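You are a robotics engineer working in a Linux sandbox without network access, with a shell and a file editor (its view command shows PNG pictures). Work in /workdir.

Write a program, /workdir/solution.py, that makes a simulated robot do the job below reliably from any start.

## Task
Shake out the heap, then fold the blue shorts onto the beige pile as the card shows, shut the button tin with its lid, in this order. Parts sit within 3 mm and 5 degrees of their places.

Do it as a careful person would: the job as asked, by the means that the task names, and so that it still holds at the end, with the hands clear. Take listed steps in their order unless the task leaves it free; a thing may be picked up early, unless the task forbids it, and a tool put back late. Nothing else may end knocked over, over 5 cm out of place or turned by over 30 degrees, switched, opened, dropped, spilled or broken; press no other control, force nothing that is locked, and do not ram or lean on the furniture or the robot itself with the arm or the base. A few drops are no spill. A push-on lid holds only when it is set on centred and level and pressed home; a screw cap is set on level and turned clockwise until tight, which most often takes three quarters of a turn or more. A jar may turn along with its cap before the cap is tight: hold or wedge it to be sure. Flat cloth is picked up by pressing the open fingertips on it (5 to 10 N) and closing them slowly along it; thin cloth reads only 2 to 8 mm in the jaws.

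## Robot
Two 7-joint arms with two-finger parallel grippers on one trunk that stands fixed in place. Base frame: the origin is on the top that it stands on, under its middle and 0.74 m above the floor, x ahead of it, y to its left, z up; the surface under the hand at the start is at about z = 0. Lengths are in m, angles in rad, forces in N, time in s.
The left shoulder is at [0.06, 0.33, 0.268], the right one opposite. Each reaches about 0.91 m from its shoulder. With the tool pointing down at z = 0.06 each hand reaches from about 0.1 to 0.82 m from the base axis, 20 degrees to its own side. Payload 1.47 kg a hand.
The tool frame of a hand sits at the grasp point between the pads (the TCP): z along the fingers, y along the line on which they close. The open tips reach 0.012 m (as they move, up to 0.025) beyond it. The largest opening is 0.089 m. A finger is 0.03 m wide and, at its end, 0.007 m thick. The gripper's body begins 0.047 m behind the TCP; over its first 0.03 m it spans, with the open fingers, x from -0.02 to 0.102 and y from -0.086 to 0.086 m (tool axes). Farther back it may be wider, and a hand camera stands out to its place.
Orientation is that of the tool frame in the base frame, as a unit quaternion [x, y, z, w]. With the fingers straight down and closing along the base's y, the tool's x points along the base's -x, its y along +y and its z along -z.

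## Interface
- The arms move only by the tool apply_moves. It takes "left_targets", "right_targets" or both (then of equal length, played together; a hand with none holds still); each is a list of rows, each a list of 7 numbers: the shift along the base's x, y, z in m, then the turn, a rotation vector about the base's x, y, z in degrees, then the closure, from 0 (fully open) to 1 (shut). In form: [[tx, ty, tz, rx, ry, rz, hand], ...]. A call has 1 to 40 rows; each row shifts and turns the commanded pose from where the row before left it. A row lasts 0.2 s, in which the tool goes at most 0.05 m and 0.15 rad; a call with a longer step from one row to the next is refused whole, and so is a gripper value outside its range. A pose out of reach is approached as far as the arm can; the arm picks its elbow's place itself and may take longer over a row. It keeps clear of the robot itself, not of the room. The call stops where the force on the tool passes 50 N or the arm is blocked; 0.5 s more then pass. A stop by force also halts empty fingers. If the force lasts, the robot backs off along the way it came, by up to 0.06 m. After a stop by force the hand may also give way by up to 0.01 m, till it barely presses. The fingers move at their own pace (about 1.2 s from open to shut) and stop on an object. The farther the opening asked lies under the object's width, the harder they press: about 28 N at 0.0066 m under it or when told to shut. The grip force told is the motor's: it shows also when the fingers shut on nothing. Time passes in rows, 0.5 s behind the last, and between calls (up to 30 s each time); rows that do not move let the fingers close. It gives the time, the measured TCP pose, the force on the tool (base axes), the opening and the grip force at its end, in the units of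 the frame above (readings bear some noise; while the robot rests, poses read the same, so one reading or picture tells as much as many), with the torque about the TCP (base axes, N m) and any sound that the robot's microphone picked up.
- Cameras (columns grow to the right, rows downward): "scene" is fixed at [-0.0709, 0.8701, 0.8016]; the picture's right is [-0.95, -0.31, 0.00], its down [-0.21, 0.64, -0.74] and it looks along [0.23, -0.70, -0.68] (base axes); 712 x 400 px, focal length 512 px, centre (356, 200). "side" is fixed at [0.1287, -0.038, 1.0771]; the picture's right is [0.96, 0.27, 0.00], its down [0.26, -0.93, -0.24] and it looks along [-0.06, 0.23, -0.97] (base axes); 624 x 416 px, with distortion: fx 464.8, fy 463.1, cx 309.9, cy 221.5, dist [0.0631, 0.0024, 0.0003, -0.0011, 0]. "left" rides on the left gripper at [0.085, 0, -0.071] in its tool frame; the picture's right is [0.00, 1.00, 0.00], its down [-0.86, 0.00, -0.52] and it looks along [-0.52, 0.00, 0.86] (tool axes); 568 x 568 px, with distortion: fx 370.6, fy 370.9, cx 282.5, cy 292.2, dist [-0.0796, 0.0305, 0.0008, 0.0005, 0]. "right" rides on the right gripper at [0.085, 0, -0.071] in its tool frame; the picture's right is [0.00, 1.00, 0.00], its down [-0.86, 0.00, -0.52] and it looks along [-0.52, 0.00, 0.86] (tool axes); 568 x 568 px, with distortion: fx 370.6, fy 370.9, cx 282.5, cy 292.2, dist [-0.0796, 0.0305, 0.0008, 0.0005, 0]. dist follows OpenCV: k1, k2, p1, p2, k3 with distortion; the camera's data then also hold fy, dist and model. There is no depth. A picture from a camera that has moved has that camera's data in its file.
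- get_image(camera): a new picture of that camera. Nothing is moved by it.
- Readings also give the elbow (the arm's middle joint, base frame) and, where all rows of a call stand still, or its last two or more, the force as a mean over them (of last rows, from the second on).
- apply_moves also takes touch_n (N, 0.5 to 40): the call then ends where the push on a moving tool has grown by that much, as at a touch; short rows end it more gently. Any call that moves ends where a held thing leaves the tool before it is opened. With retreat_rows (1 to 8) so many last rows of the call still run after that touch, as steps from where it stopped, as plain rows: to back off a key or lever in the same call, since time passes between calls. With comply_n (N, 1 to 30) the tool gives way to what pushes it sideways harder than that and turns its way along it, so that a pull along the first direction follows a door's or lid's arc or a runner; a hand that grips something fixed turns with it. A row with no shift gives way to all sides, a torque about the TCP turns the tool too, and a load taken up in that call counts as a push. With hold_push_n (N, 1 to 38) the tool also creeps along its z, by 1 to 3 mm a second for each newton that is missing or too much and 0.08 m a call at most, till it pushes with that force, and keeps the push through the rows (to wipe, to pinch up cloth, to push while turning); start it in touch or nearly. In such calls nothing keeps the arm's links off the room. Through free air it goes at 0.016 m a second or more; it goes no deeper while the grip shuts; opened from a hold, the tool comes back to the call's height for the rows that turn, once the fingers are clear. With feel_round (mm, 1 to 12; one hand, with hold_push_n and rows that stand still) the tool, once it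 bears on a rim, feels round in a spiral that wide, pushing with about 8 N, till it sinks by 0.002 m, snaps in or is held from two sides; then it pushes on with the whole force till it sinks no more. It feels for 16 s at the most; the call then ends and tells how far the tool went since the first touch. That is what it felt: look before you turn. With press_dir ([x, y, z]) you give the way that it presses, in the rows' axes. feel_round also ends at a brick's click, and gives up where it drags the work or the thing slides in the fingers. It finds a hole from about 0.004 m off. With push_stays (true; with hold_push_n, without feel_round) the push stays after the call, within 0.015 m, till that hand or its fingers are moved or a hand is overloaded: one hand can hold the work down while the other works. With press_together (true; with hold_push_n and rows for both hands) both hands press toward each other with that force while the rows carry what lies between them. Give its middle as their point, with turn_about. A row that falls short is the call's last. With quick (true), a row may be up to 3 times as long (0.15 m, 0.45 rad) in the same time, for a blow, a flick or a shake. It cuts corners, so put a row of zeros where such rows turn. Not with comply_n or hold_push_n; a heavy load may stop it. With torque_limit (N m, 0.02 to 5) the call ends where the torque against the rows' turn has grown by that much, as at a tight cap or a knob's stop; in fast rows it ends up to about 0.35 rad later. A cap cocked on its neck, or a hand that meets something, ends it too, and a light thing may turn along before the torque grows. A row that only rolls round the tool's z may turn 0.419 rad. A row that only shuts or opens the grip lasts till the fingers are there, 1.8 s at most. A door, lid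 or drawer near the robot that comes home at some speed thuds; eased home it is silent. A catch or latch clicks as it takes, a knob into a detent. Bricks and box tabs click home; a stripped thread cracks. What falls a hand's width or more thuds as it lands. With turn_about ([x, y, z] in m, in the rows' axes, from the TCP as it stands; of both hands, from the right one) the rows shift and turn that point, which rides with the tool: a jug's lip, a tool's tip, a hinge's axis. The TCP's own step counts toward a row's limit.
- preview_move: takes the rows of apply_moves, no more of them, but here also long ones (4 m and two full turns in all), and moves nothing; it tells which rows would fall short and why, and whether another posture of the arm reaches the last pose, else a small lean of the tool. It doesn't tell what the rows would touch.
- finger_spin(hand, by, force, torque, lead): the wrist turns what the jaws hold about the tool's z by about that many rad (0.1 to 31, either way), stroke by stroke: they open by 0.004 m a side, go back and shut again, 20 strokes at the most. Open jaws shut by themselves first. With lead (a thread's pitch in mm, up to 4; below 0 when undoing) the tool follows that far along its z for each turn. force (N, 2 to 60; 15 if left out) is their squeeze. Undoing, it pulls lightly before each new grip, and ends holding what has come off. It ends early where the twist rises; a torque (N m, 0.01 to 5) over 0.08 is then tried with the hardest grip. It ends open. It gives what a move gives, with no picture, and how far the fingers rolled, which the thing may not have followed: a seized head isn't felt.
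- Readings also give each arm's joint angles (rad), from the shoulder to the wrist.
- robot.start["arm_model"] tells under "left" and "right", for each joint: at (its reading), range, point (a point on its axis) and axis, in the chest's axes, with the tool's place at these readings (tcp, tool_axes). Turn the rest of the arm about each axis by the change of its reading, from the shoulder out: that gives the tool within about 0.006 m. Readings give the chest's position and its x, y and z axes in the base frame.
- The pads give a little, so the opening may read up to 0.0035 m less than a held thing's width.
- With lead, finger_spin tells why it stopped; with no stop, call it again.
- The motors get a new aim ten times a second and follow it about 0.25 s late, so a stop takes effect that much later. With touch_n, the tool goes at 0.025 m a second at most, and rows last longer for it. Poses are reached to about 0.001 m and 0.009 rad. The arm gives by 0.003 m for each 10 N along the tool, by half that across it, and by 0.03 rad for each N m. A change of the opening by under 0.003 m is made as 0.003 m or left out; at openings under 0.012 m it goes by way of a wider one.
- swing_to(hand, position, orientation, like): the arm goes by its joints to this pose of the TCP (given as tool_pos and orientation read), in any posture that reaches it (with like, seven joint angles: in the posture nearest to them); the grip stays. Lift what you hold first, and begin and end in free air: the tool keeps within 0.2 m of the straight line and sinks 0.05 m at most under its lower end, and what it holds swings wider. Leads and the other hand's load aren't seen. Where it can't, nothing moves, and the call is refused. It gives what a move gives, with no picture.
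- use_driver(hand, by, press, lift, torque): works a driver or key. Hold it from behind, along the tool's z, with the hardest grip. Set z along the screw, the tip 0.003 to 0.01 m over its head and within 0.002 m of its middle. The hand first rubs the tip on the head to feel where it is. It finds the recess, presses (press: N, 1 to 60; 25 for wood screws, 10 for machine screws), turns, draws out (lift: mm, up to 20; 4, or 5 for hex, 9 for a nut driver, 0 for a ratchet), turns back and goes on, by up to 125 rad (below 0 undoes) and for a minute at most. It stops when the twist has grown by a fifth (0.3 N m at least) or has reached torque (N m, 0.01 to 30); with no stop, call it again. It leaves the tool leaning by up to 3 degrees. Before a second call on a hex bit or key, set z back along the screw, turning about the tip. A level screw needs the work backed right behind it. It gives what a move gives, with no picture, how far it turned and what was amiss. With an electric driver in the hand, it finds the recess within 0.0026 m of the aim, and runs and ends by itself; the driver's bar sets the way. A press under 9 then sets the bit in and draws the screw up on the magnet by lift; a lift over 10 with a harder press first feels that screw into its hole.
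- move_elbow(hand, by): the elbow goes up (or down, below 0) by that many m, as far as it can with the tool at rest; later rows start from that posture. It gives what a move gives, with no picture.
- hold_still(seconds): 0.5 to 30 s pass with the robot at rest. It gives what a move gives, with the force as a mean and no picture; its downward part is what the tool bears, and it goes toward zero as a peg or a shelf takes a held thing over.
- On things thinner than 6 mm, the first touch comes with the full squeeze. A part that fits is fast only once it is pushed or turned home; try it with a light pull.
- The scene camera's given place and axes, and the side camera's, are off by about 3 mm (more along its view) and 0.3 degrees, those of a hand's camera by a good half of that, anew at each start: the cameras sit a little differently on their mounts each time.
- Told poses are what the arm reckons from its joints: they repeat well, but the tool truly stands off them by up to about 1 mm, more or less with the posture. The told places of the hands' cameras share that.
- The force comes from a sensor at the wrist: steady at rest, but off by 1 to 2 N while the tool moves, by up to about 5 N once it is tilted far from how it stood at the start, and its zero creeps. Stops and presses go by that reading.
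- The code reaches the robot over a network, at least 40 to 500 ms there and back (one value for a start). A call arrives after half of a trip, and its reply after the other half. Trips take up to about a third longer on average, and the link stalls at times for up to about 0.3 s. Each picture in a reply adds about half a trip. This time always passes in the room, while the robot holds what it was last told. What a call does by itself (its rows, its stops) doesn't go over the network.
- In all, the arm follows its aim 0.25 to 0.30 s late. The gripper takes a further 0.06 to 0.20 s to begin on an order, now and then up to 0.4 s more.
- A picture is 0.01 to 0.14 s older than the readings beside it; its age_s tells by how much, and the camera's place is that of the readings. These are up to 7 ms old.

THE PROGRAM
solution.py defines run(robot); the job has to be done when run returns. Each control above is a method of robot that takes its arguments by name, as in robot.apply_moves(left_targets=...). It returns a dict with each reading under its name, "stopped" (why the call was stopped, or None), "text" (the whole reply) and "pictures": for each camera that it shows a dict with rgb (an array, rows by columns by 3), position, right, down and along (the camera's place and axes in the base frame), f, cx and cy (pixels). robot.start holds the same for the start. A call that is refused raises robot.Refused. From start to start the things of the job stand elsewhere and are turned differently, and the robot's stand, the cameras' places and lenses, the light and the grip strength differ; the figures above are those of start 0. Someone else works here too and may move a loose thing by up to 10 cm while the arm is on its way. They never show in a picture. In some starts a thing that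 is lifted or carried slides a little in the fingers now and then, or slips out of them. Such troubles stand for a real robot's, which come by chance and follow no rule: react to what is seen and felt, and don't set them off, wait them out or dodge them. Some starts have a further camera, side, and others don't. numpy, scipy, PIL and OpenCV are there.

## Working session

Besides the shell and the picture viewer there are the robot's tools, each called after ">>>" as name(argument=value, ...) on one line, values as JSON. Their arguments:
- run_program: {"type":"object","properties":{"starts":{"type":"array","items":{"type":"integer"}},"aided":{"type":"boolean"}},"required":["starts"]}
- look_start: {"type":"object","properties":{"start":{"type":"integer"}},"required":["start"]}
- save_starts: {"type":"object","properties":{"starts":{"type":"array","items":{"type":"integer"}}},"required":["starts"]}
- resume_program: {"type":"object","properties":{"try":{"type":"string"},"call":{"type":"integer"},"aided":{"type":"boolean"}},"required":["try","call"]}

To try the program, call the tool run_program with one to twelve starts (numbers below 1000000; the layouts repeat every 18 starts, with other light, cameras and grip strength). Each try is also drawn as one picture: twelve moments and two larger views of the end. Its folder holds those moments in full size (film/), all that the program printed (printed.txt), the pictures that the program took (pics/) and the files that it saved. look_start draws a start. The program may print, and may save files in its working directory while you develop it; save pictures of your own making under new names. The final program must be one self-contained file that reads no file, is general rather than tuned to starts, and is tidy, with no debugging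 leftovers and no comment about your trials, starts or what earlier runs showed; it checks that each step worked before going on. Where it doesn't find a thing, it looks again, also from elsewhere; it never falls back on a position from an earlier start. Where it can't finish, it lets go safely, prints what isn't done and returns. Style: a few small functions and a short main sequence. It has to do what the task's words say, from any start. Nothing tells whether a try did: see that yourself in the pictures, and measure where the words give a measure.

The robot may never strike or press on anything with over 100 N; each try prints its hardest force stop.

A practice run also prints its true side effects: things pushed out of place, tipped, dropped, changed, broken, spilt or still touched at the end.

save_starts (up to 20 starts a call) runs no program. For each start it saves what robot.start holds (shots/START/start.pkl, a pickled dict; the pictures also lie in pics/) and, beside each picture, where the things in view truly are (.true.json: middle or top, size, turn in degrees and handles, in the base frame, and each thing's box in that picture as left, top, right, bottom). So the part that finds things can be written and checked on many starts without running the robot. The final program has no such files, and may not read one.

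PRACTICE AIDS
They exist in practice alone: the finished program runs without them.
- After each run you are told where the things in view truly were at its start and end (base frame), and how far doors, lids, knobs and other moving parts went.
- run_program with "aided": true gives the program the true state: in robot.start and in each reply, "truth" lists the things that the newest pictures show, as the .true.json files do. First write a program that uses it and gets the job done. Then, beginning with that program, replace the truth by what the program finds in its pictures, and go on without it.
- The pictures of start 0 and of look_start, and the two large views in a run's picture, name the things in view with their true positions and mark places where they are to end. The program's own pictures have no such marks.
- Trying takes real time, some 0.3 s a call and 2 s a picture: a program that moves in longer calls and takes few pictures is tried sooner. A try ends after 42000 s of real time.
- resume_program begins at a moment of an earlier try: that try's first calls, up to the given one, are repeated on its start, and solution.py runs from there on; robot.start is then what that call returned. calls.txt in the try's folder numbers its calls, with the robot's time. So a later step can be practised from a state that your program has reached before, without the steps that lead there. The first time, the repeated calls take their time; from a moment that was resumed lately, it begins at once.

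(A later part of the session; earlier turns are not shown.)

View /workdir/v/b.png

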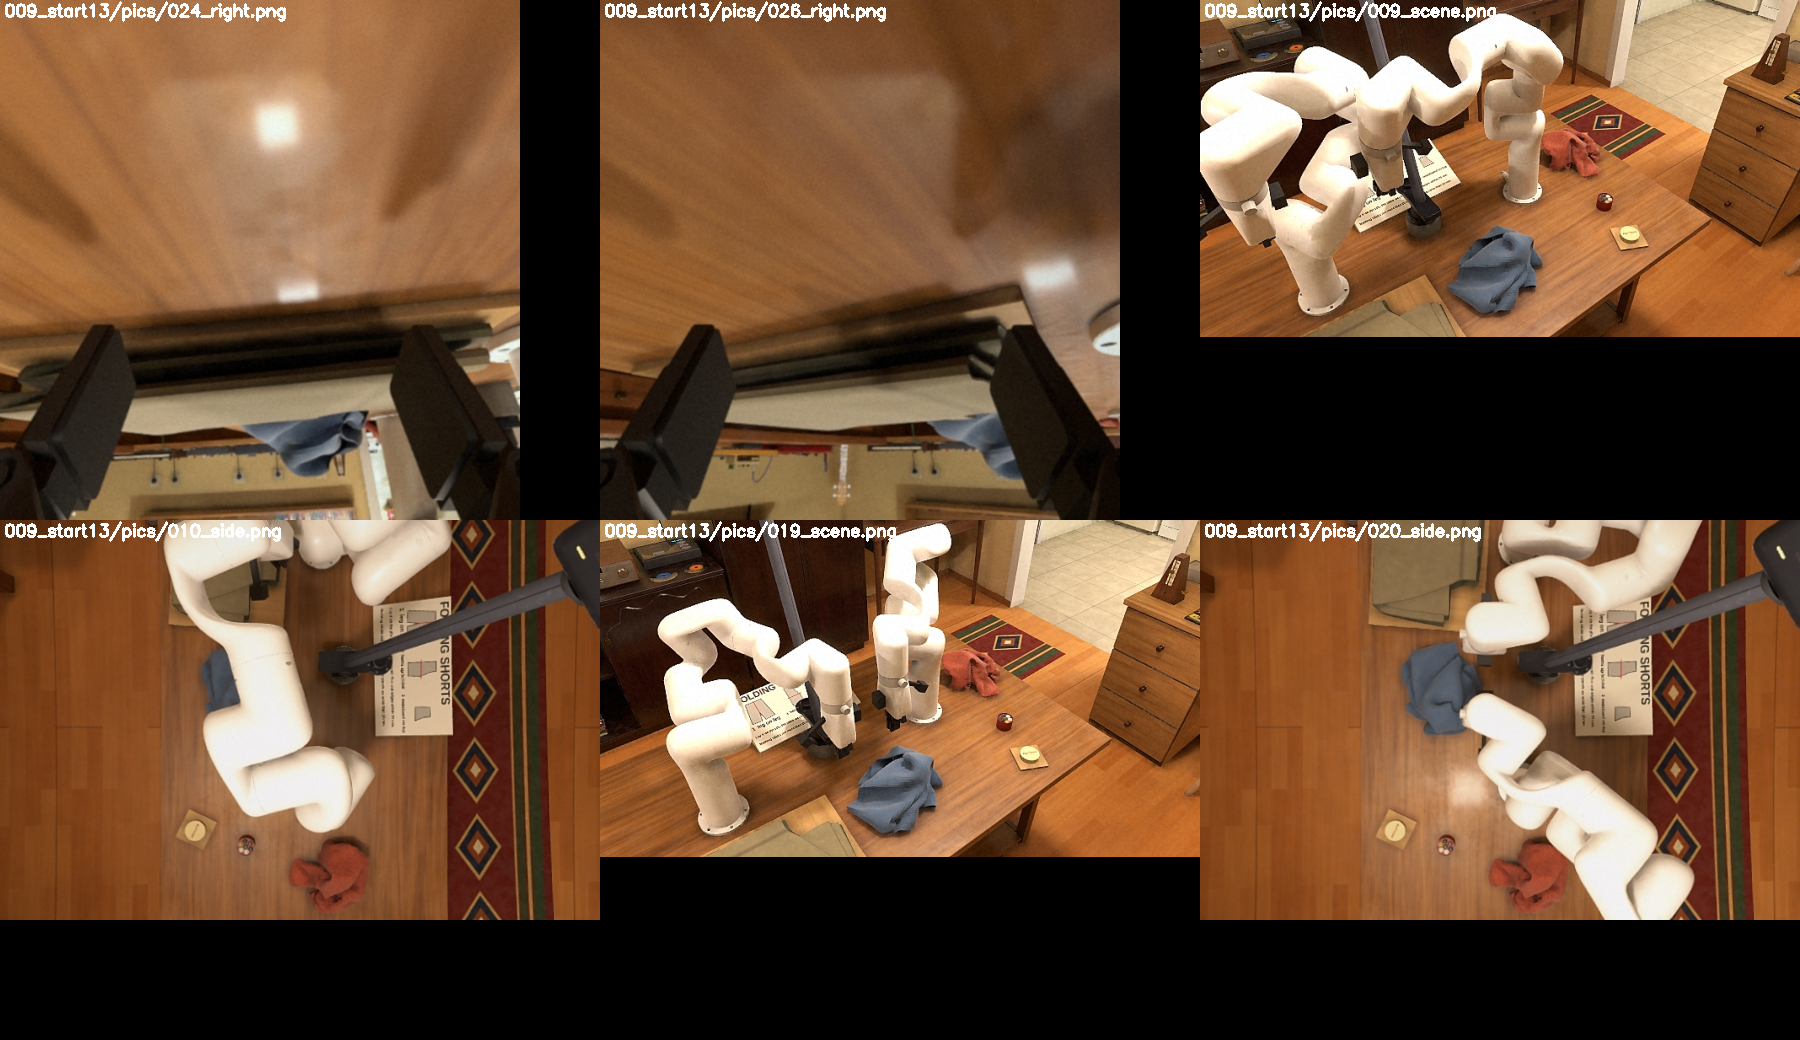

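```bash
cd /workdir; ls -la; echo; cat core.py
```

```text
total 124
drwxr-xr-x  7 agent agent  4096 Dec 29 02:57 .
drwxr-xr-x 22 root  root   4096 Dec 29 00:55 ..
-rw-r--r--  1 agent agent  2037 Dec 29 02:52 band.py
-rw-r--r--  1 agent agent  4280 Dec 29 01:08 base.py
-rw-r--r--  1 agent agent  7870 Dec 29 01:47 core.py
-rw-r--r--  1 agent agent  1571 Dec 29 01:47 dbg.py
-rw-r--r--  1 agent agent   893 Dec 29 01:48 dry.py
-rw-r--r--  1 agent agent 13173 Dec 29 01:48 e.py
-rw-r--r--  1 agent agent  2600 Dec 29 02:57 e_kin.py
-rw-r--r--  1 agent agent  1823 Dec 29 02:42 e_lid.py
-rw-r--r--  1 agent agent   965 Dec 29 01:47 kin.py
-rw-r--r--  1 agent agent  1011 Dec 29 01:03 lib.py
-rw-r--r--  1 agent agent  3874 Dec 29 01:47 mock.py
-rw-r--r--  1 agent agent   949 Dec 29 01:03 mont.py
-rw-r--r--  1 agent agent  1134 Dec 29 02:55 ov.py
drwxr-xr-x  2 agent agent  4096 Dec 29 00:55 pics
-rw-r--r--  1 agent agent  1375 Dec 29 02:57 pile.py
drwxr-xr-x 29 agent agent  4096 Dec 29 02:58 runs
drwxr-xr-x 24 agent agent  4096 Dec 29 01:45 shots
-rw-r--r--  1 agent agent 13416 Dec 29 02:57 solution.py
drwxr-xr-x  3 agent agent  4096 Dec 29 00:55 start0
-rw-r--r--  1 agent agent   328 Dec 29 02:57 t.py
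drwxr-xr-x  2 agent agent  4096 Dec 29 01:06 v

import time
import cv2
import numpy as np
from scipy import ndimage
from scipy.spatial.transform import Rotation as Rot

HANDS = ("left", "right")
SIDE = {"left": 1, "right": -1}
OTHER = {"left": "right", "right": "left"}
SHOULDER = {h: np.array([0.06, 0.33 * s, 0.268]) for h, s in SIDE.items()}
FULL = 0.089
TIPS = 0.024


def unit(v):
    v = np.asarray(v, float)
    return v / (np.linalg.norm(v) + 1e-12)


def heading(deg):
    return np.array([np.cos(np.radians(deg)), np.sin(np.radians(deg))])


def bearing(v):
    return np.degrees(np.arctan2(v[1], v[0]))


def wrap(deg):
    return (deg + 180) % 360 - 180


def attitude(hand, state):
    """Tool orientation for a state (x, y, z, yaw, lean x, lean y, opening), leaned further if out of reach."""
    upright = Rot.from_euler("z", state[3], degrees=True) * Rot.from_quat([1, 0, 0, 0])
    arm = state[:3] - SHOULDER[hand]
    out = unit(arm[:2])

    def leaned(extra):
        lean = np.radians(state[4:6] + extra * out)
        return Rot.from_rotvec([lean[1], -lean[0], 0]) * upright

    def span(extra):
        along = leaned(extra).apply([0, 0, 1])
        back = arm - 0.247 * along
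        axial = back @ along
        return np.hypot(axial, np.sqrt(max(back @ back - axial ** 2, 0)) - 0.076)

    extra = 0.0
    while span(extra) > 0.625 and extra < 110:
        extra += 1.0
    while extra <= 0 and span(extra) < 0.17 and extra > -45:
        extra -= 1.0
    return leaned(extra)


class Arms:
    """Both hands, moved along straight lines between states."""

    def __init__(self, robot):
        self.robot, self.now = robot, robot.start
        self.state, self.sent = {}, {}

    def tcp(self, hand):
        return np.array(self.now[hand + "_tool_pos"], float)

    def width(self, hand):
        return self.now[hand + "_gripper_width"]

    def sync(self, hand):
        self.state[hand][:3] = self.tcp(hand)
        self.sent[hand] = (self.tcp(hand), Rot.from_quat(self.now[hand + "_orientation"]))

    def swing(self, hand, state):
        state = np.array(state, float)
        azimuth = np.radians(bearing(state[:2] - SHOULDER[hand][:2])) * -SIDE[hand]
        self.now = self.robot.swing_to(hand=hand, position=state[:3].tolist(), like=[azimuth, -0.5, 0, 1.8, 0, 1.2, 0],
                                       orientation=attitude(hand, state).as_quat().tolist())
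        self.state[hand] = state
        self.sync(hand)

    def rows(self, goals, speed, count):
        """Rows that take the hands in goals from their states to these goals together."""
        turn = 0.14 if speed <= 0.05 else 0.3
        while True:
            rows, ends = {}, {}
            for h, goal in goals.items():
                pos, rot = self.sent[h]
                rows[h] = []
                for k in range(1, count + 1):
                    s = self.state[h] + (goal - self.state[h]) * k / count
                    r = attitude(h, s)
                    rows[h].append([*(s[:3] - pos), *(r * rot.inv()).as_rotvec(degrees=True), 1 - s[6] / FULL])
                    pos, rot = s[:3], r
                ends[h] = (pos, rot)
            steps = np.concatenate(list(rows.values()))
            over = max(np.linalg.norm(steps[:, :3], axis=1).max() / speed,
                       np.radians(np.linalg.norm(steps[:, 3:6], axis=1).max()) / turn)
            if over <= 1 or count > 200:
                self.state.update(goals)
                self.sent.update(ends)
                return rows
            count = max(count + 1, int(count * min(over, 2)))

    def move(self, *legs, speed=0.045, **options):
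        """Each leg maps hands to changes (at, x, y, z, yaw, lean, gap); it may set its own speed or rows."""
        hands = [h for h in HANDS if any(h in leg for leg in legs)]
        rows, quick = {h: [] for h in hands}, False
        for leg in legs:
            goals = {h: self.goal(h, **leg.get(h, {})) for h in hands}
            pace = leg.get("speed", speed)
            quick |= pace > 0.05
            for h, more in self.rows(goals, pace, leg.get("rows", 1)).items():
                rows[h] += more
        if quick:
            options["quick"] = True
        for first in range(0, len(rows[hands[0]]), 40):
            targets = {h + "_targets": np.array(rows[h][first:first + 40]).tolist() for h in hands}
            self.now = self.robot.apply_moves(**targets, **options)
            self.note(hands, options)
            if self.now["stopped"] or "hold_push_n" in options:
                for h in hands:
                    self.sync(h)
            if self.now["stopped"]:
                return False
        return True

    def note(self, hands, options):
        pass

    def goal(self, hand, at=None, x=None, y=None, z=None, up=0.0, yaw=None, lean=None, gap=None):
        s = self.state[hand].copy()
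        if at is not None:
            s[:len(at)] = at
        for i, v in ((0, x), (1, y), (2, z), (3, yaw), (6, gap)):
            if v is not None:
                s[i] = v
        if lean is not None:
            s[4:6] = lean
        s[2] += up
        return s

    def picture(self, camera):
        return self.robot.get_image(camera=camera)["pictures"][camera]


def project(pic, points):
    d = np.asarray(points, float) - pic["position"]
    depth = np.maximum(d @ pic["along"], 1e-3)
    x, y = d @ pic["right"] / depth, d @ pic["down"] / depth
    k1, k2, p1, p2, k3 = pic.get("dist", np.zeros(5))
    r = np.minimum(x * x + y * y, 2.0)
    s = 1 + k1 * r + k2 * r * r + k3 * r ** 3
    x, y = x * s + 2 * p1 * x * y + p2 * (r + 2 * x * x), y * s + p1 * (r + 2 * y * y) + 2 * p2 * x * y
    return np.stack([pic["cx"] + pic["f"] * x, pic["cy"] + pic.get("fy", pic["f"]) * y], -1)


def sample(pic, image, points):
    uv = project(pic, points).astype(np.float32)
    return cv2.remap(image, uv[..., 0], uv[..., 1], cv2.INTER_LINEAR)


def blueness(rgb):
    f = cv2.GaussianBlur(rgb.astype(np.float32), (0, 0), 0.8)
    return (f[..., 2] - f[..., 0]) / (f[..., 2] + f[..., 0] + 10)


def blue(pic):
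    return ((blueness(pic["rgb"]) > -0.02) & (pic["rgb"].min(2) < 215) & (pic["rgb"].max(2) > 20)).astype(np.float32)


CELL = 0.002
GX, GY = np.meshgrid(np.arange(0.0, 0.62, CELL), np.arange(-0.62, 0.52, CELL), indexing="ij")
GRID = np.stack([GX, GY], -1)


def plane(z):
    return np.dstack([GX, GY, np.full_like(GX, z)])


def largest(mask):
    labels, n = ndimage.label(mask)
    return labels == 1 + np.argmax(np.bincount(labels.ravel())[1:]) if n else mask


def cloth_map(pic, z=0.005):
    mask = (sample(pic, blue(pic), plane(z)) > 0.5) & (np.hypot(GX, GY) > 0.09)
    return ndimage.binary_fill_holes(largest(ndimage.binary_opening(mask, iterations=1)))


def tip_grasp(points, tip, inset=0.025):
    """The point a little inside a tip of the outline, and the bearing from the tip into the cloth."""
    near = points[np.linalg.norm(points - tip, axis=1) < 0.07]
    inward = unit(near.mean(0) - tip)
    return tip + inset * inward, bearing(inward)


def hang_bottom(pic, top):
    """Height of the lowest point of the cloth that hangs from top."""
    across = unit(np.cross([0, 0, 1], top - pic["position"]))
    u, z = np.meshgrid(np.arange(-0.25, 0.25, 0.004), np.arange(top[2], -0.05, -0.004))
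    points = np.dstack([top[0] + u * across[0], top[1] + u * across[1], z])
    mask = largest(ndimage.binary_opening(sample(pic, blue(pic), points) > 0.5, iterations=1))
    return z[mask].min() if mask.any() else None


def natural(hand, at, yaw, period=180, prefer=None):
    """Of the yaws that are equal up to period, one that the wrist reaches, near to prefer."""
    radial = bearing(np.asarray(at)[:2] - SHOULDER[hand][:2])
    prefer = radial if prefer is None else prefer
    options = [yaw + k * period for k in range(-4, 5) if abs(yaw + k * period - radial) < 160]
    return min(options, key=lambda a: abs(a - prefer))
```

```bash
cd /workdir; for f in pile.py band.py dbg.py e.py e_lid.py; do echo "=== $f"; cat $f; done
```

```text
=== pile.py


PILE_TOP = 0.04


def find_pile(pic):
    """The pile's far right corner, its axes (towards the fold, towards the left) and its length and width."""
    rgb = cv2.GaussianBlur(sample(pic, pic["rgb"], plane(PILE_TOP)).astype(np.float32), (0, 0), 0.8) + 5
    red, green, blue_ = np.log(rgb).transpose(2, 0, 1)
    hue = green - red
    olive = (hue > -0.29) & (hue < -0.06) & (blue_ - green < -0.27) & (red > 4) & (red < 5.5)
    core = largest(ndimage.binary_erosion(olive, iterations=15))
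    if not core.any():
        return None
    alike = (abs(hue - np.median(hue[core])) < 0.055) & (abs(red - np.median(red[core]) + 0.1) < 0.28)
    mask = ndimage.binary_fill_holes(largest(ndimage.binary_opening(alike, iterations=3)))
    rim = GRID[mask & ~ndimage.binary_erosion(mask)]

    def on_edges(angle):
        reach = rim @ np.array([heading(angle), heading(angle - 90)]).T
        return np.exp(-((reach - np.percentile(reach, 94, axis=0)) / 0.002) ** 2).sum()

    angle = max(np.arange(-30, 30, 0.25), key=on_edges)
    axes = np.array([heading(angle), heading(angle + 90)])
    u, v = (rim @ axes.T).T
    far, right = np.percentile(u, 94) + CELL / 2, np.percentile(v, 6) - CELL / 2
    size = far - np.percentile(u, 5) + CELL / 2, np.percentile(v, 99) - right
    return (np.array([far, right]) @ axes, axes, size) if 0.2 < min(size) and max(size) < 0.4 else None
=== band.py
from core import *
import lib
MM=0.001
def topview(pic, box, z=0.008):
    x,y=np.meshgrid(np.arange(box[0],box[1],MM),np.arange(box[2],box[3],MM),indexing='ij')
    P=np.dstack([x,y,np.full_like(x,z)])
    grey=sample(pic,np.log(pic['rgb'].astype(np.float32).mean(2)+5),P)
    return grey, sample(pic,blue(pic),P)>0.5, sample(pic,pic['rgb'],P)
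def band_scores(grey,mask,n=18):
    h,w=grey.shape; size=int(np.hypot(h,w))+2
    best=np.zeros((h,w),np.float32); ang=np.zeros((h,w),np.float32)
    inside=ndimage.binary_erosion(mask,iterations=3).astype(np.float32)
    for a in np.arange(n)*180/n:
        M=cv2.getRotationMatrix2D((w/2,h/2),a,1); M[:,2]+=[(size-w)/2,(size-h)/2]
        g=cv2.GaussianBlur(cv2.warpAffine(grey,M,(size,size)),(0,0),sigmaX=5,sigmaY=0.7)
        m=cv2.blur(cv2.warpAffine(inside,M,(size,size)),(9,9))>0.99
        at=lambda im,d: np.roll(im,-d,0)
        up,dn=at(g,-5),at(g,5)
        r=(np.minimum(up,dn)-g-0.35*np.abs(up-dn))*m
        r=cv2.dilate(np.where(r<0.2,r,0).astype(np.float32),np.ones((3,1)))
        mid=np.abs(g-(at(g,-3)+at(g,3))/2)
        rough=cv2.dilate(mid,np.ones((5,1)))
        s=np.minimum(at(r,-11),at(r,11))-1.0*rough
        s=cv2.GaussianBlur(np.maximum(s,0),(0,0),sigmaX=5,sigmaY=0.5)
        s=cv2.warpAffine(s,M,(w,h),flags=cv2.WARP_INVERSE_MAP|cv2.INTER_LINEAR)
        ang[s>best]=a; best=np.maximum(best,s)
    return best,ang
if __name__=='__main__':
    import sys,glob
    out=[]
    for f in sys.argv[1:]:
        p=lib.loadpic(f)
        pts=GRID[cloth_map(p)]
        lo,hi=pts.min(0)-0.02,pts.max(0)+0.02
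        g,m,rgb=topview(p,[lo[0],min(hi[0],0.53),max(lo[1],-0.3),min(hi[1],0.35)])
        t=time.time(); s,a=band_scores(g,m); print(f,round(time.time()-t,2),s.max())
        v=np.clip(rgb[...,::-1]*(110/np.median(rgb[m])),0,255).astype(np.uint8)
        v[s>0.004]=(0,160,0); v[s>0.008]=(0,255,255); v[s>0.016]=(0,0,255)
        out.append(v[::-1,::-1])
    cv2.imwrite('v/a.png',lib.mont(out,4,(490,380),[f[8:].replace('pics/','') for f in sys.argv[1:]]))
=== dbg.py

T0 = time.time()


class Dbg(Arms):
    calls = 0

    def note(self, hands, options):
        L = self.now
        out = f"  t{L['time']:.1f} r{time.time()-T0:.0f}"
        for h in hands:
            e = self.tcp(h) - self.sent[h][0]
            a = (Rot.from_quat(L[h + "_orientation"]) * self.sent[h][1].inv()).magnitude()
            out += f" | {h[0]} {np.round(self.tcp(h),3).tolist()} w{1000*self.width(h):.1f} F{L[h+'_ft_force']}"
            if np.linalg.norm(e) > 0.008 or a > 0.06:
                out += f" OFF {np.round(e,3).tolist()} {a:.2f} q{np.round(L[h+'_joint angles'],2).tolist()}"
        extra = [l for l in L["text"].split("\n") if not l.startswith(("left_", "right_", "chest", "time", "left joints", "right joints"))]
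        print(out, *extra)

    def picture(self, camera):
        g = self.robot.get_image(camera=camera)
        if "truth" in g:
            self.seen = {**getattr(self, "seen", {}), **{t["name"] + (str(round(t["centre"][2], 2)) if "folded" in t["name"] else ""): t for t in g["truth"]}}
        return g["pictures"][camera]

    def true(self, tag="", cams=("scene",)):
        for c in cams:
            if c in self.robot.start["pictures"]:
                self.picture(c)
        t = getattr(self, "seen", {}).get("blue shorts")
        if t:
            print(tag, "TRUE", t["own_corners"], "neck", t["neck"], "open", t["lies_open"], "top", t["top_z"], {k: v for k, v in t.items() if k not in ("own_corners", "neck", "lies_open", "top_z", "name", "centre")})
            return np.array(t["own_corners"] + [t["neck"]])
=== e.py

def look_state(hand, x, y, z=0.40):
    yaw = bearing(np.array([x, y]) - SHOULDER[hand][:2]) * 0.5
    return dict(at=[x, y, z], yaw=yaw, lean=31 * heading(yaw), gap=FULL)


def as_state(d):
    return [*d["at"], d["yaw"], *d["lean"], d["gap"]]


def park(hand):
    return look_state(hand, 0.33, 0.36 * SIDE[hand], 0.36)


def pinch(A, spots, gap=0.045, floor=0.004, force=6, also=None):
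    over = {h: dict(at=[*p[:2], 0.10], yaw=yaw, lean=[0, 0], gap=gap) for h, (p, yaw) in spots.items()}
    A.move({**(also or {}), **over, "speed": 0.08}, {h: dict(z=TIPS + floor + 0.006) for h in spots})
    still = {h: {} for h in spots}
    A.move({**still, "rows": 4}, {**{h: dict(gap=0.0, up=0.0005) for h in spots}, "rows": 5}, still, hold_push_n=force)
    if any(A.width(h) < 0.0006 for h in spots):
        A.move({h: dict(up=0.06) for h in spots}); A.true("empty", ("scene", *spots))
        raise RuntimeError("pinch empty")


def shake(hands, n=2, amp=0.09):
    return [{**{h: dict(up=s * amp) for h in hands}, "speed": 0.14} for _ in range(n) for s in (-1, 0, 1, 0)]


def side_view(hand, z=0.45):
    s = SIDE[hand]
    return dict(at=[0.40, 0.42 * s, z - 0.03], yaw=90 * s * 0 - 100 * s, lean=95 * heading(-100 * s), gap=FULL)


def release(A, hands, gap=0.05, to=None):
    A.move({h: dict(gap=gap) for h in hands}, {h: dict(up=0.10) for h in hands}, *([{**to, "speed": 0.09}] if to else []))


def tail(A, hand, toward):
    pic = A.picture(hand)
    pts = GRID[cloth_map(pic)]
    tip = pts[np.argmax(pts @ unit(toward))]
    p, b = tip_grasp(pts, tip)
    print("tail", tip, p, b)
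    return p, b


def unfold(A):
    pts = GRID[cloth_map(A.picture("left"), 0.02)]
    c = pts.mean(0)
    tip = pts[np.argmax(np.linalg.norm(pts - c, axis=1) + 0.15 * (pts[:, 1] - c[1]))]
    p, b = tip_grasp(pts, tip, 0.03)
    print("first", tip, p, b)
    pinch(A, {"left": (p, natural("left", p, b))}, gap=0.06, floor=0.02)
    A.move({"left": dict(up=0.15)}, {"left": dict(at=[0.31, 0.02, 0.70], yaw=0), "right": side_view("right"), "speed": 0.08}, *shake(["left"]))
    low = hang_bottom(A.picture("right"), A.tcp("left")); A.true("hang1")
    ell = 0.70 - low
    print("ell", ell)
    y0 = max(-0.05, 0.30 - ell * 0.7)
    A.move({"left": dict(at=[0.31, -0.08, min(ell + 0.03, 0.70)]), "right": look_state("right", 0.30, -0.25, 0.33), "speed": 0.07},
           {"left": dict(at=[0.31, 0.26, max(ell - 0.22, 0.12)]), "right": look_state("right", 0.28, -0.10, 0.33)})
    p, b = tail(A, "right", [0, -1]); A.true("lay1")
    pinch(A, {"right": (p, natural("right", p, b, prefer=0))})
    A.true("pinch2", ())
    A.move({"right": dict(up=0.12), "left": dict(z=0.22, y=0.24)}, {"left": dict(gap=FULL)},
           {"left": look_state("left", 0.33, 0.40, 0.40), "right": dict(at=[0.31, -0.02, 0.35]), "speed": 0.08},
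           {"right": dict(at=[0.31, 0.05, 0.80], yaw=45), "left": side_view("left"), "speed": 0.08}, *shake(["right"]))
    low = hang_bottom(A.picture("left"), A.tcp("right")); A.true("hang2")
    ell = 0.80 - low
    print("ell", ell)
    A.move({"right": dict(at=[0.31, 0.12, min(ell + 0.03, 0.80)]), "left": look_state("left", 0.33, 0.42, 0.35), "speed": 0.07},
           {"right": dict(at=[0.33, -0.30, max(ell - 0.36, 0.15)], yaw=-60), "left": look_state("left", 0.28, 0.16, 0.35)})
    p, b = tail(A, "left", [0, 1]); A.true("lay2")
    pinch(A, {"left": (p, natural("left", p, b, prefer=60))})
    half = min(ell, 0.72) / 2 - 0.06
    yl = 90 if A.state["left"][3] > 0 else -90
    A.move({"left": dict(up=0.1)}, {"left": dict(at=[0.33, half, 0.55], yaw=yl), "right": dict(at=[0.33, -half, 0.55], yaw=-90), "speed": 0.07})
    A.true("both")
    A.move({"left": dict(y=half + 0.08), "right": dict(y=-half - 0.08), "rows": 8}, touch_n=3)
    A.true("taut", ("scene", "left", "right"))
    A.move({"left": dict(y=A.state["left"][1] - 0.015), "right": dict(y=A.state["right"][1] + 0.015)}, *shake(HANDS, 3))
    A.true("shaken", ("scene", "left", "right"))
    A.move({h: dict(x=0.50, z=0.50) for h in HANDS}, {h: dict(x=0.46, z=0.40) for h in HANDS}, {h: dict(x=0.27, z=0.18) for h in HANDS}, {h: dict(x=0.26, z=0.08) for h in HANDS})
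    release(A, HANDS, FULL, {"left": look_state("left", 0.30, 0.2, 0.45), "right": look_state("right", 0.30, -0.2, 0.45)})
    A.true("laid", ("scene", "side", "left", "right"))


def both_look(A, tag):
    A.true(tag, ("scene", "side", "left", "right"))
    return A.true(tag, ())


LOOK = lambda: {"left": look_state("left", 0.28, 0.18, 0.45), "right": look_state("right", 0.28, -0.2, 0.45)}


def waist_up(A, left_yaw=90):
    T = A.true("start", ("left",))
    i, j = (2, 3) if T[2][1] > T[3][1] else (3, 2)
    c = np.array(A.seen["blue shorts"]["centre"][:2])
    b = bearing(c - T[i][:2]); p = T[i][:2] + 0.015 * heading(b)
    if np.linalg.norm(p - SHOULDER["left"][:2]) < 0.2: print("close")
    pinch(A, {"left": (p, natural("left", p, b + 90, prefer=0))}, gap=0.05, floor=0.01)
    A.move({"left": dict(at=[p[0] + 0.02, p[1] + 0.06, 0.12])}, {"left": dict(at=[0.27, 0.27, 0.14])})
    T = A.true("one", ("scene", "right"))
    c = np.array(A.seen["blue shorts"]["centre"][:2])
    b = bearing(c - T[j][:2]); p = T[j][:2] + 0.015 * heading(b)
    pinch(A, {"right": (p, natural("right", p, b + 90, prefer=-20))}, gap=0.05, floor=0.01)
    yl, yr = natural("left", [0.33, 0.2], 90, prefer=A.state["left"][3]), natural("right", [0.33, -0.2], 90, prefer=A.state["right"][3])
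    A.move({"right": dict(up=0.1)}, {"left": dict(at=[0.33, 0.20, 0.58], yaw=left_yaw), "right": dict(at=[0.33, -0.10, 0.58], yaw=-90), "speed": 0.07})
    A.move({"left": dict(y=0.26), "right": dict(y=-0.16), "rows": 6}, touch_n=3)
    T = A.true("taut", ("scene", "left", "right"))
    d = A.state["left"][1] - A.state["right"][1] - 0.005
    A.move({"left": dict(y=0.05 + d / 2), "right": dict(y=0.05 - d / 2)}, *shake(HANDS, 3))
    T = A.true("shaken")
    for h in HANDS:
        if min(np.linalg.norm(T[2:4] - A.tcp(h), axis=1)) > 0.09:
            print("corner not held", h); return None
    return d


def pair(mid, z, d, ang):
    """left hand lies towards ang from mid; cameras outward"""
    u = heading(ang) * d / 2
    return {"left": dict(at=[*(np.array(mid) + u), z], yaw=ang), "right": dict(at=[*(np.array(mid) - u), z], yaw=ang - 180)}


def pile_of(A):
    t = A.seen["folded shorts0.03"]
    a = t["yaw"]
    return np.array(t["centre"][:2]), heading(a - 90), heading(a), a


def to_pile(A, pl, pr):
    """pinch at the fold line; the right hand has the straight edge"""
    ang = bearing(pl - pr) % 360
    d = np.linalg.norm(pl - pr)
    pinch(A, {"left": (pl, natural("left", pl, ang, prefer=ang - 180 if ang > 130 else ang)), "right": (pr, natural("right", pr, ang, prefer=ang - 180))}, floor=0.008)
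    flip = 180 if abs(A.state["left"][3] - ang) > 90 else 0
    c, ex, ey, a = pile_of(A)
    def P(mid, z, an):
        q = pair(mid, z, d, an); q["left"]["yaw"] -= flip; return q
    mid = c + ey * (-0.158 + 0.02 + d / 2)
    A.move(P((pl + pr) / 2, 0.2, ang), P((pl + pr) / 2, 0.36, ang))
    A.true("doubled")
    A.move(P([0.33, -0.1], 0.40, (ang + a) / 2), P(mid - ex * 0.09, 0.38, a))
    A.true("over pile")
    A.move(P(mid - ex * 0.09, 0.32, a), P(mid + ex * 0.02, 0.22, a), P(mid + ex * 0.10, 0.12, a), P(mid + ex * 0.125, 0.078, a), speed=0.03)
    A.true("on pile")
    release(A, HANDS, 0.06, {"right": look_state("right", 0.28, -0.33, 0.40), "left": look_state("left", 0.33, 0.1, 0.3)})
    both_look(A, "final")


def variant_ii(A, conventional):
    d = waist_up(A)
    if not d: return
    A.move(pair([0.52, 0.03], 0.56, d, 90), pair([0.55, 0.03], 0.30, d, 90), pair([0.45, 0.03], 0.12, d, 90), pair([0.30, 0.02], 0.07, d, 90), pair([0.16, 0.01], 0.045, d, 90))
    release(A, HANDS, 0.06, LOOK())
    T = both_look(A, "F0")
    M = T[4][:2]
    wl, wr = (T[2][:2], T[3][:2]) if T[2][1] > T[3][1] else (T[3][:2], T[2][:2])
    across = unit(wl - wr); along = np.array([across[1], -across[0]])
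    if conventional:
        p1 = wr + 0.02 * across + 0.03 * along
        s = 0.44 - M[0]
        p2 = M + along * s - across * (0.19 + 0.27 * s - 0.025)
        pinch(A, {"left": (p1, natural("left", p1, 0, prefer=0) - 180), "right": (p2, 0)})
        def arc(t):
            out = {}
            for h, p in (("left", p1), ("right", p2)):
                r = -(p - M) @ across
                foot = p + across * r
                out[h] = dict(at=[*(foot - across * r * np.cos(t)), 0.04 + 0.6 * r * np.sin(t)])
            return out
        A.move(*[arc(t) for t in np.linspace(0, np.pi, 7)[1:]])
        release(A, HANDS, 0.06, LOOK())
        T = both_look(A, "F1")
        f = M + along * 0.27
        to_pile(A, f + across * 0.245, f + across * 0.02)
        return
    p1, p2 = M + 0.025 * along, M + along * (0.455 - M[0])
    ang = bearing(along); d = np.linalg.norm(p1 - p2)
    pinch(A, {"left": (p2, ang), "right": (p1, ang + 0)})
    def P(mid, z, an):
        q = pair(mid, z, d, an); q["right"]["yaw"] += 180; return q
    A.move(P((p1 + p2) / 2, 0.2, ang), P([0.32, 0.05], 0.40, 45), P([0.22, 0.06], 0.38, 90), *shake(HANDS, 1, 0.05))
    A.true("centre line", ("scene", "side"))
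    A.move(P([0.22, 0.06], 0.31, 90), P([0.32, 0.06], 0.2, 90), P([0.41, 0.06], 0.1, 90), P([0.44, 0.06], 0.04, 90), speed=0.035)
    release(A, HANDS, 0.06, LOOK())
    T = both_look(A, "F1")
    y = T[4][1] + 0.27
    to_pile(A, np.array([0.205, y]), np.array([0.43, y]))


def variant_y(A, xc, direct, gap):
    d = waist_up(A, -90)
    if not d: return
    def Q(mid, z, an):
        q = pair(mid, z, d, an)
        q["left"]["yaw"] = an - 180
        return q
    A.move(Q([xc, 0.10], 0.56, 135), Q([xc, 0.20], 0.50, 165), Q([xc, 0.12], 0.30, 180), Q([xc, 0.0], 0.14, 180), Q([xc, -0.08], 0.045, 180))
    T = A.true("F0''", ("scene", "side"))
    near = A.state["left"][:2].copy(); far = A.state["right"][:2].copy()
    release(A, ["left"], 0.06, {"left": look_state("left", 0.30, 0.25, 0.42)})
    A.true("F0''", ("left",))
    mid = (near + far) / 2; r = (far - near) / 2
    A.move(*[{"right": dict(at=[*(mid + r * np.cos(t)), 0.045 + 0.13 * np.sin(t)])} for t in np.linspace(0, np.pi, 7)[1:]])
    release(A, ["right"], 0.06, {"right": LOOK()["right"]})
    T = both_look(A, "half")
    W = (T[2][:2] + T[3][:2]) / 2; M = T[4][:2]
    u = unit(W - M); v = np.array([u[1], -u[0]])
    pl, pr = W - 0.02 * u + 0.012 * v, M + 0.02 * u + 0.012 * v
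    d = np.linalg.norm(pl - pr); ang = bearing(u) % 360
    pinch(A, {"left": (pl, ang - 360), "right": (pr, ang - 180)}, gap=gap, floor=0.008)
    def R(mid, z, an, tilt=0.0):
        q = pair(mid, z, d, an); q["left"]["yaw"] = -180 + (180 - an) * -1.0 if an > 170 else -170; q["left"]["at"][2] += tilt; return q
    A.move(R((pl + pr) / 2, 0.2, 180), R([0.34, 0.08], 0.58, 180), *shake(HANDS, 2))
    A.true("waist hold", ("scene", "side"))
    A.move(R([0.35, 0.22], 0.50, 180), R([0.35, 0.12], 0.30, 180), R([0.35, 0.0], 0.14, 180), R([0.35, -0.09], 0.045, 180))
    release(A, HANDS, 0.06, LOOK())
    T = both_look(A, "F1")
    y = T[4][1] + 0.27
    to_pile(A, np.array([T[4][0] - 0.245, y]), np.array([T[4][0] - 0.02, y]))


def variant_far(A):
    d = waist_up(A)
    if not d: return
    A.move(pair([0.22, 0.05], 0.56, d, 90), pair([0.22, 0.05], 0.48, d, 90), pair([0.36, 0.05], 0.32, d, 90), pair([0.52, 0.05], 0.14, d, 90), pair([0.60, 0.05], 0.04, d, 90))
    A.true("held open", ("scene", "side"))
    release(A, HANDS, 0.06, LOOK())
    both_look(A, "F0'")
    lid_test(A)


def lid_test(A):
    A.move({"left": look_state("left", 0.33, 0.42, 0.33)})
    def st(tag):
        A.picture("left"); print(tag, A.seen["red button tin"], A.seen["button tin lid"])
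        return np.array(A.seen["red button tin"]["centre"]), np.array(A.seen["button tin lid"]["centre"])
    tin, lid = st("a")
    A.move({"left": dict(at=[*lid[:2], 0.10], yaw=0, lean=[0, 0])}, {"left": dict(z=0.033)}, {"left": dict(gap=0)}, {"left": dict(z=0.09)}, {"left": dict(at=[*tin[:2], 0.09])}, {"left": dict(z=0.062)})
    A.move({"left": dict(z=0.04)}, touch_n=3)
    st("set")
    A.move({"left": dict(gap=0.07)}, {"left": dict(z=0.08)}, {"left": dict(gap=0.02)}, {"left": dict(z=0.069)})
    st("released")
    A.move({"left": {}, "rows": 10}, hold_push_n=38)
    st("pressed")
    A.move({"left": dict(at=[*tin[:2], 0.08])}, {"left": dict(gap=0.07)}, {"left": dict(z=0.049)}, {"left": dict(gap=0)}, {"left": dict(up=0.012)})
    st("pulled")
    A.move({"left": dict(up=-0.012)}, {"left": dict(gap=0.08)}, {"left": dict(up=0.08)})
    st("end")


def run(robot):
    A = Dbg(robot)
    key = round(robot.start["right_tool_pos"][2], 4)
    A.swing("right", as_state(park("right")))
    A.picture("right")
    A.swing("left", as_state(look_state("left", 0.30, 0.12, 0.42)))
    plan = VARIANTS.get(key)
    print("plan", key, plan)
    if plan is None: unfold(A)
    elif plan[0] == "ii": variant_ii(A, plan[1])
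    elif plan[0] == "y": variant_y(A, *plan[1:])
    else: variant_far(A)

VARIANTS = {0.3189: ("ii", False), 0.3272: ("ii", True), 0.3634: ("y", 0.40, False, 0.05), 0.2663: ("y", 0.36, False, 0.065), 0.3119: ("far",), 0.3674: ("ii", False)}
=== e_lid.py

def look_state(hand, x, y, z=0.40):
    yaw = bearing(np.array([x, y]) - SHOULDER[hand][:2]) * 0.5
    return dict(at=[x, y, z], yaw=yaw, lean=31 * heading(yaw), gap=FULL)


def as_state(d):
    return [*d["at"], d["yaw"], *d["lean"], d["gap"]]


class Q(Dbg):
    def note(self, hands, options):
        L = self.now
        extra = [l for l in L["text"].split("\n") if not l.startswith(("left_", "right_", "chest", "time", "left joints", "right joints"))]
        self.last = f"z{self.tcp('left')[2]:.4f} w{1000*self.width('left'):.1f} F{L['left_ft_force']} {extra}"


def run(robot):
    t0 = time.time()
    A = Q(robot)
    A.swing("left", as_state(look_state("left", 0.33, 0.42, 0.33)))
    def st(tag):
        A.picture("left"); a, b = A.seen["red button tin"], A.seen["button tin lid"]
        print(tag, a["centre"], b["centre"], b.get("top_z"), getattr(A, "last", ""))
        return np.array(a["centre"]), np.array(b["centre"])
    tin, lid = st("a")
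    print(A.seen["red button tin"], A.seen["button tin lid"])
    A.move({"left": dict(at=[*lid[:2], 0.10], yaw=0, lean=[0, 0])}, {"left": dict(z=0.033)}, {"left": dict(gap=0)}, {"left": dict(z=0.09)}, {"left": dict(at=[*tin[:2], 0.09])}, {"left": dict(z=0.066)})
    A.move({"left": dict(z=0.04)}, touch_n=3)
    st("set")
    A.move({"left": dict(gap=0.07)}, {"left": dict(z=0.09)}, {"left": dict(gap=0.02)}, {"left": dict(z=0.072)})
    st("released")
    A.move({"left": {}, "rows": 12}, hold_push_n=38)
    st("pressed")
    A.move({"left": dict(at=[*tin[:2], 0.08])}, {"left": dict(gap=0.07)}, {"left": dict(z=0.049)}, {"left": dict(gap=0)}, {"left": dict(up=0.012)})
    st("pulled")
    A.move({"left": dict(up=-0.012)}, {"left": dict(gap=0.08)}, {"left": dict(up=0.08)})
    st("end")
    print("wall", round(t0 % 10000), round(time.time() % 10000))
```

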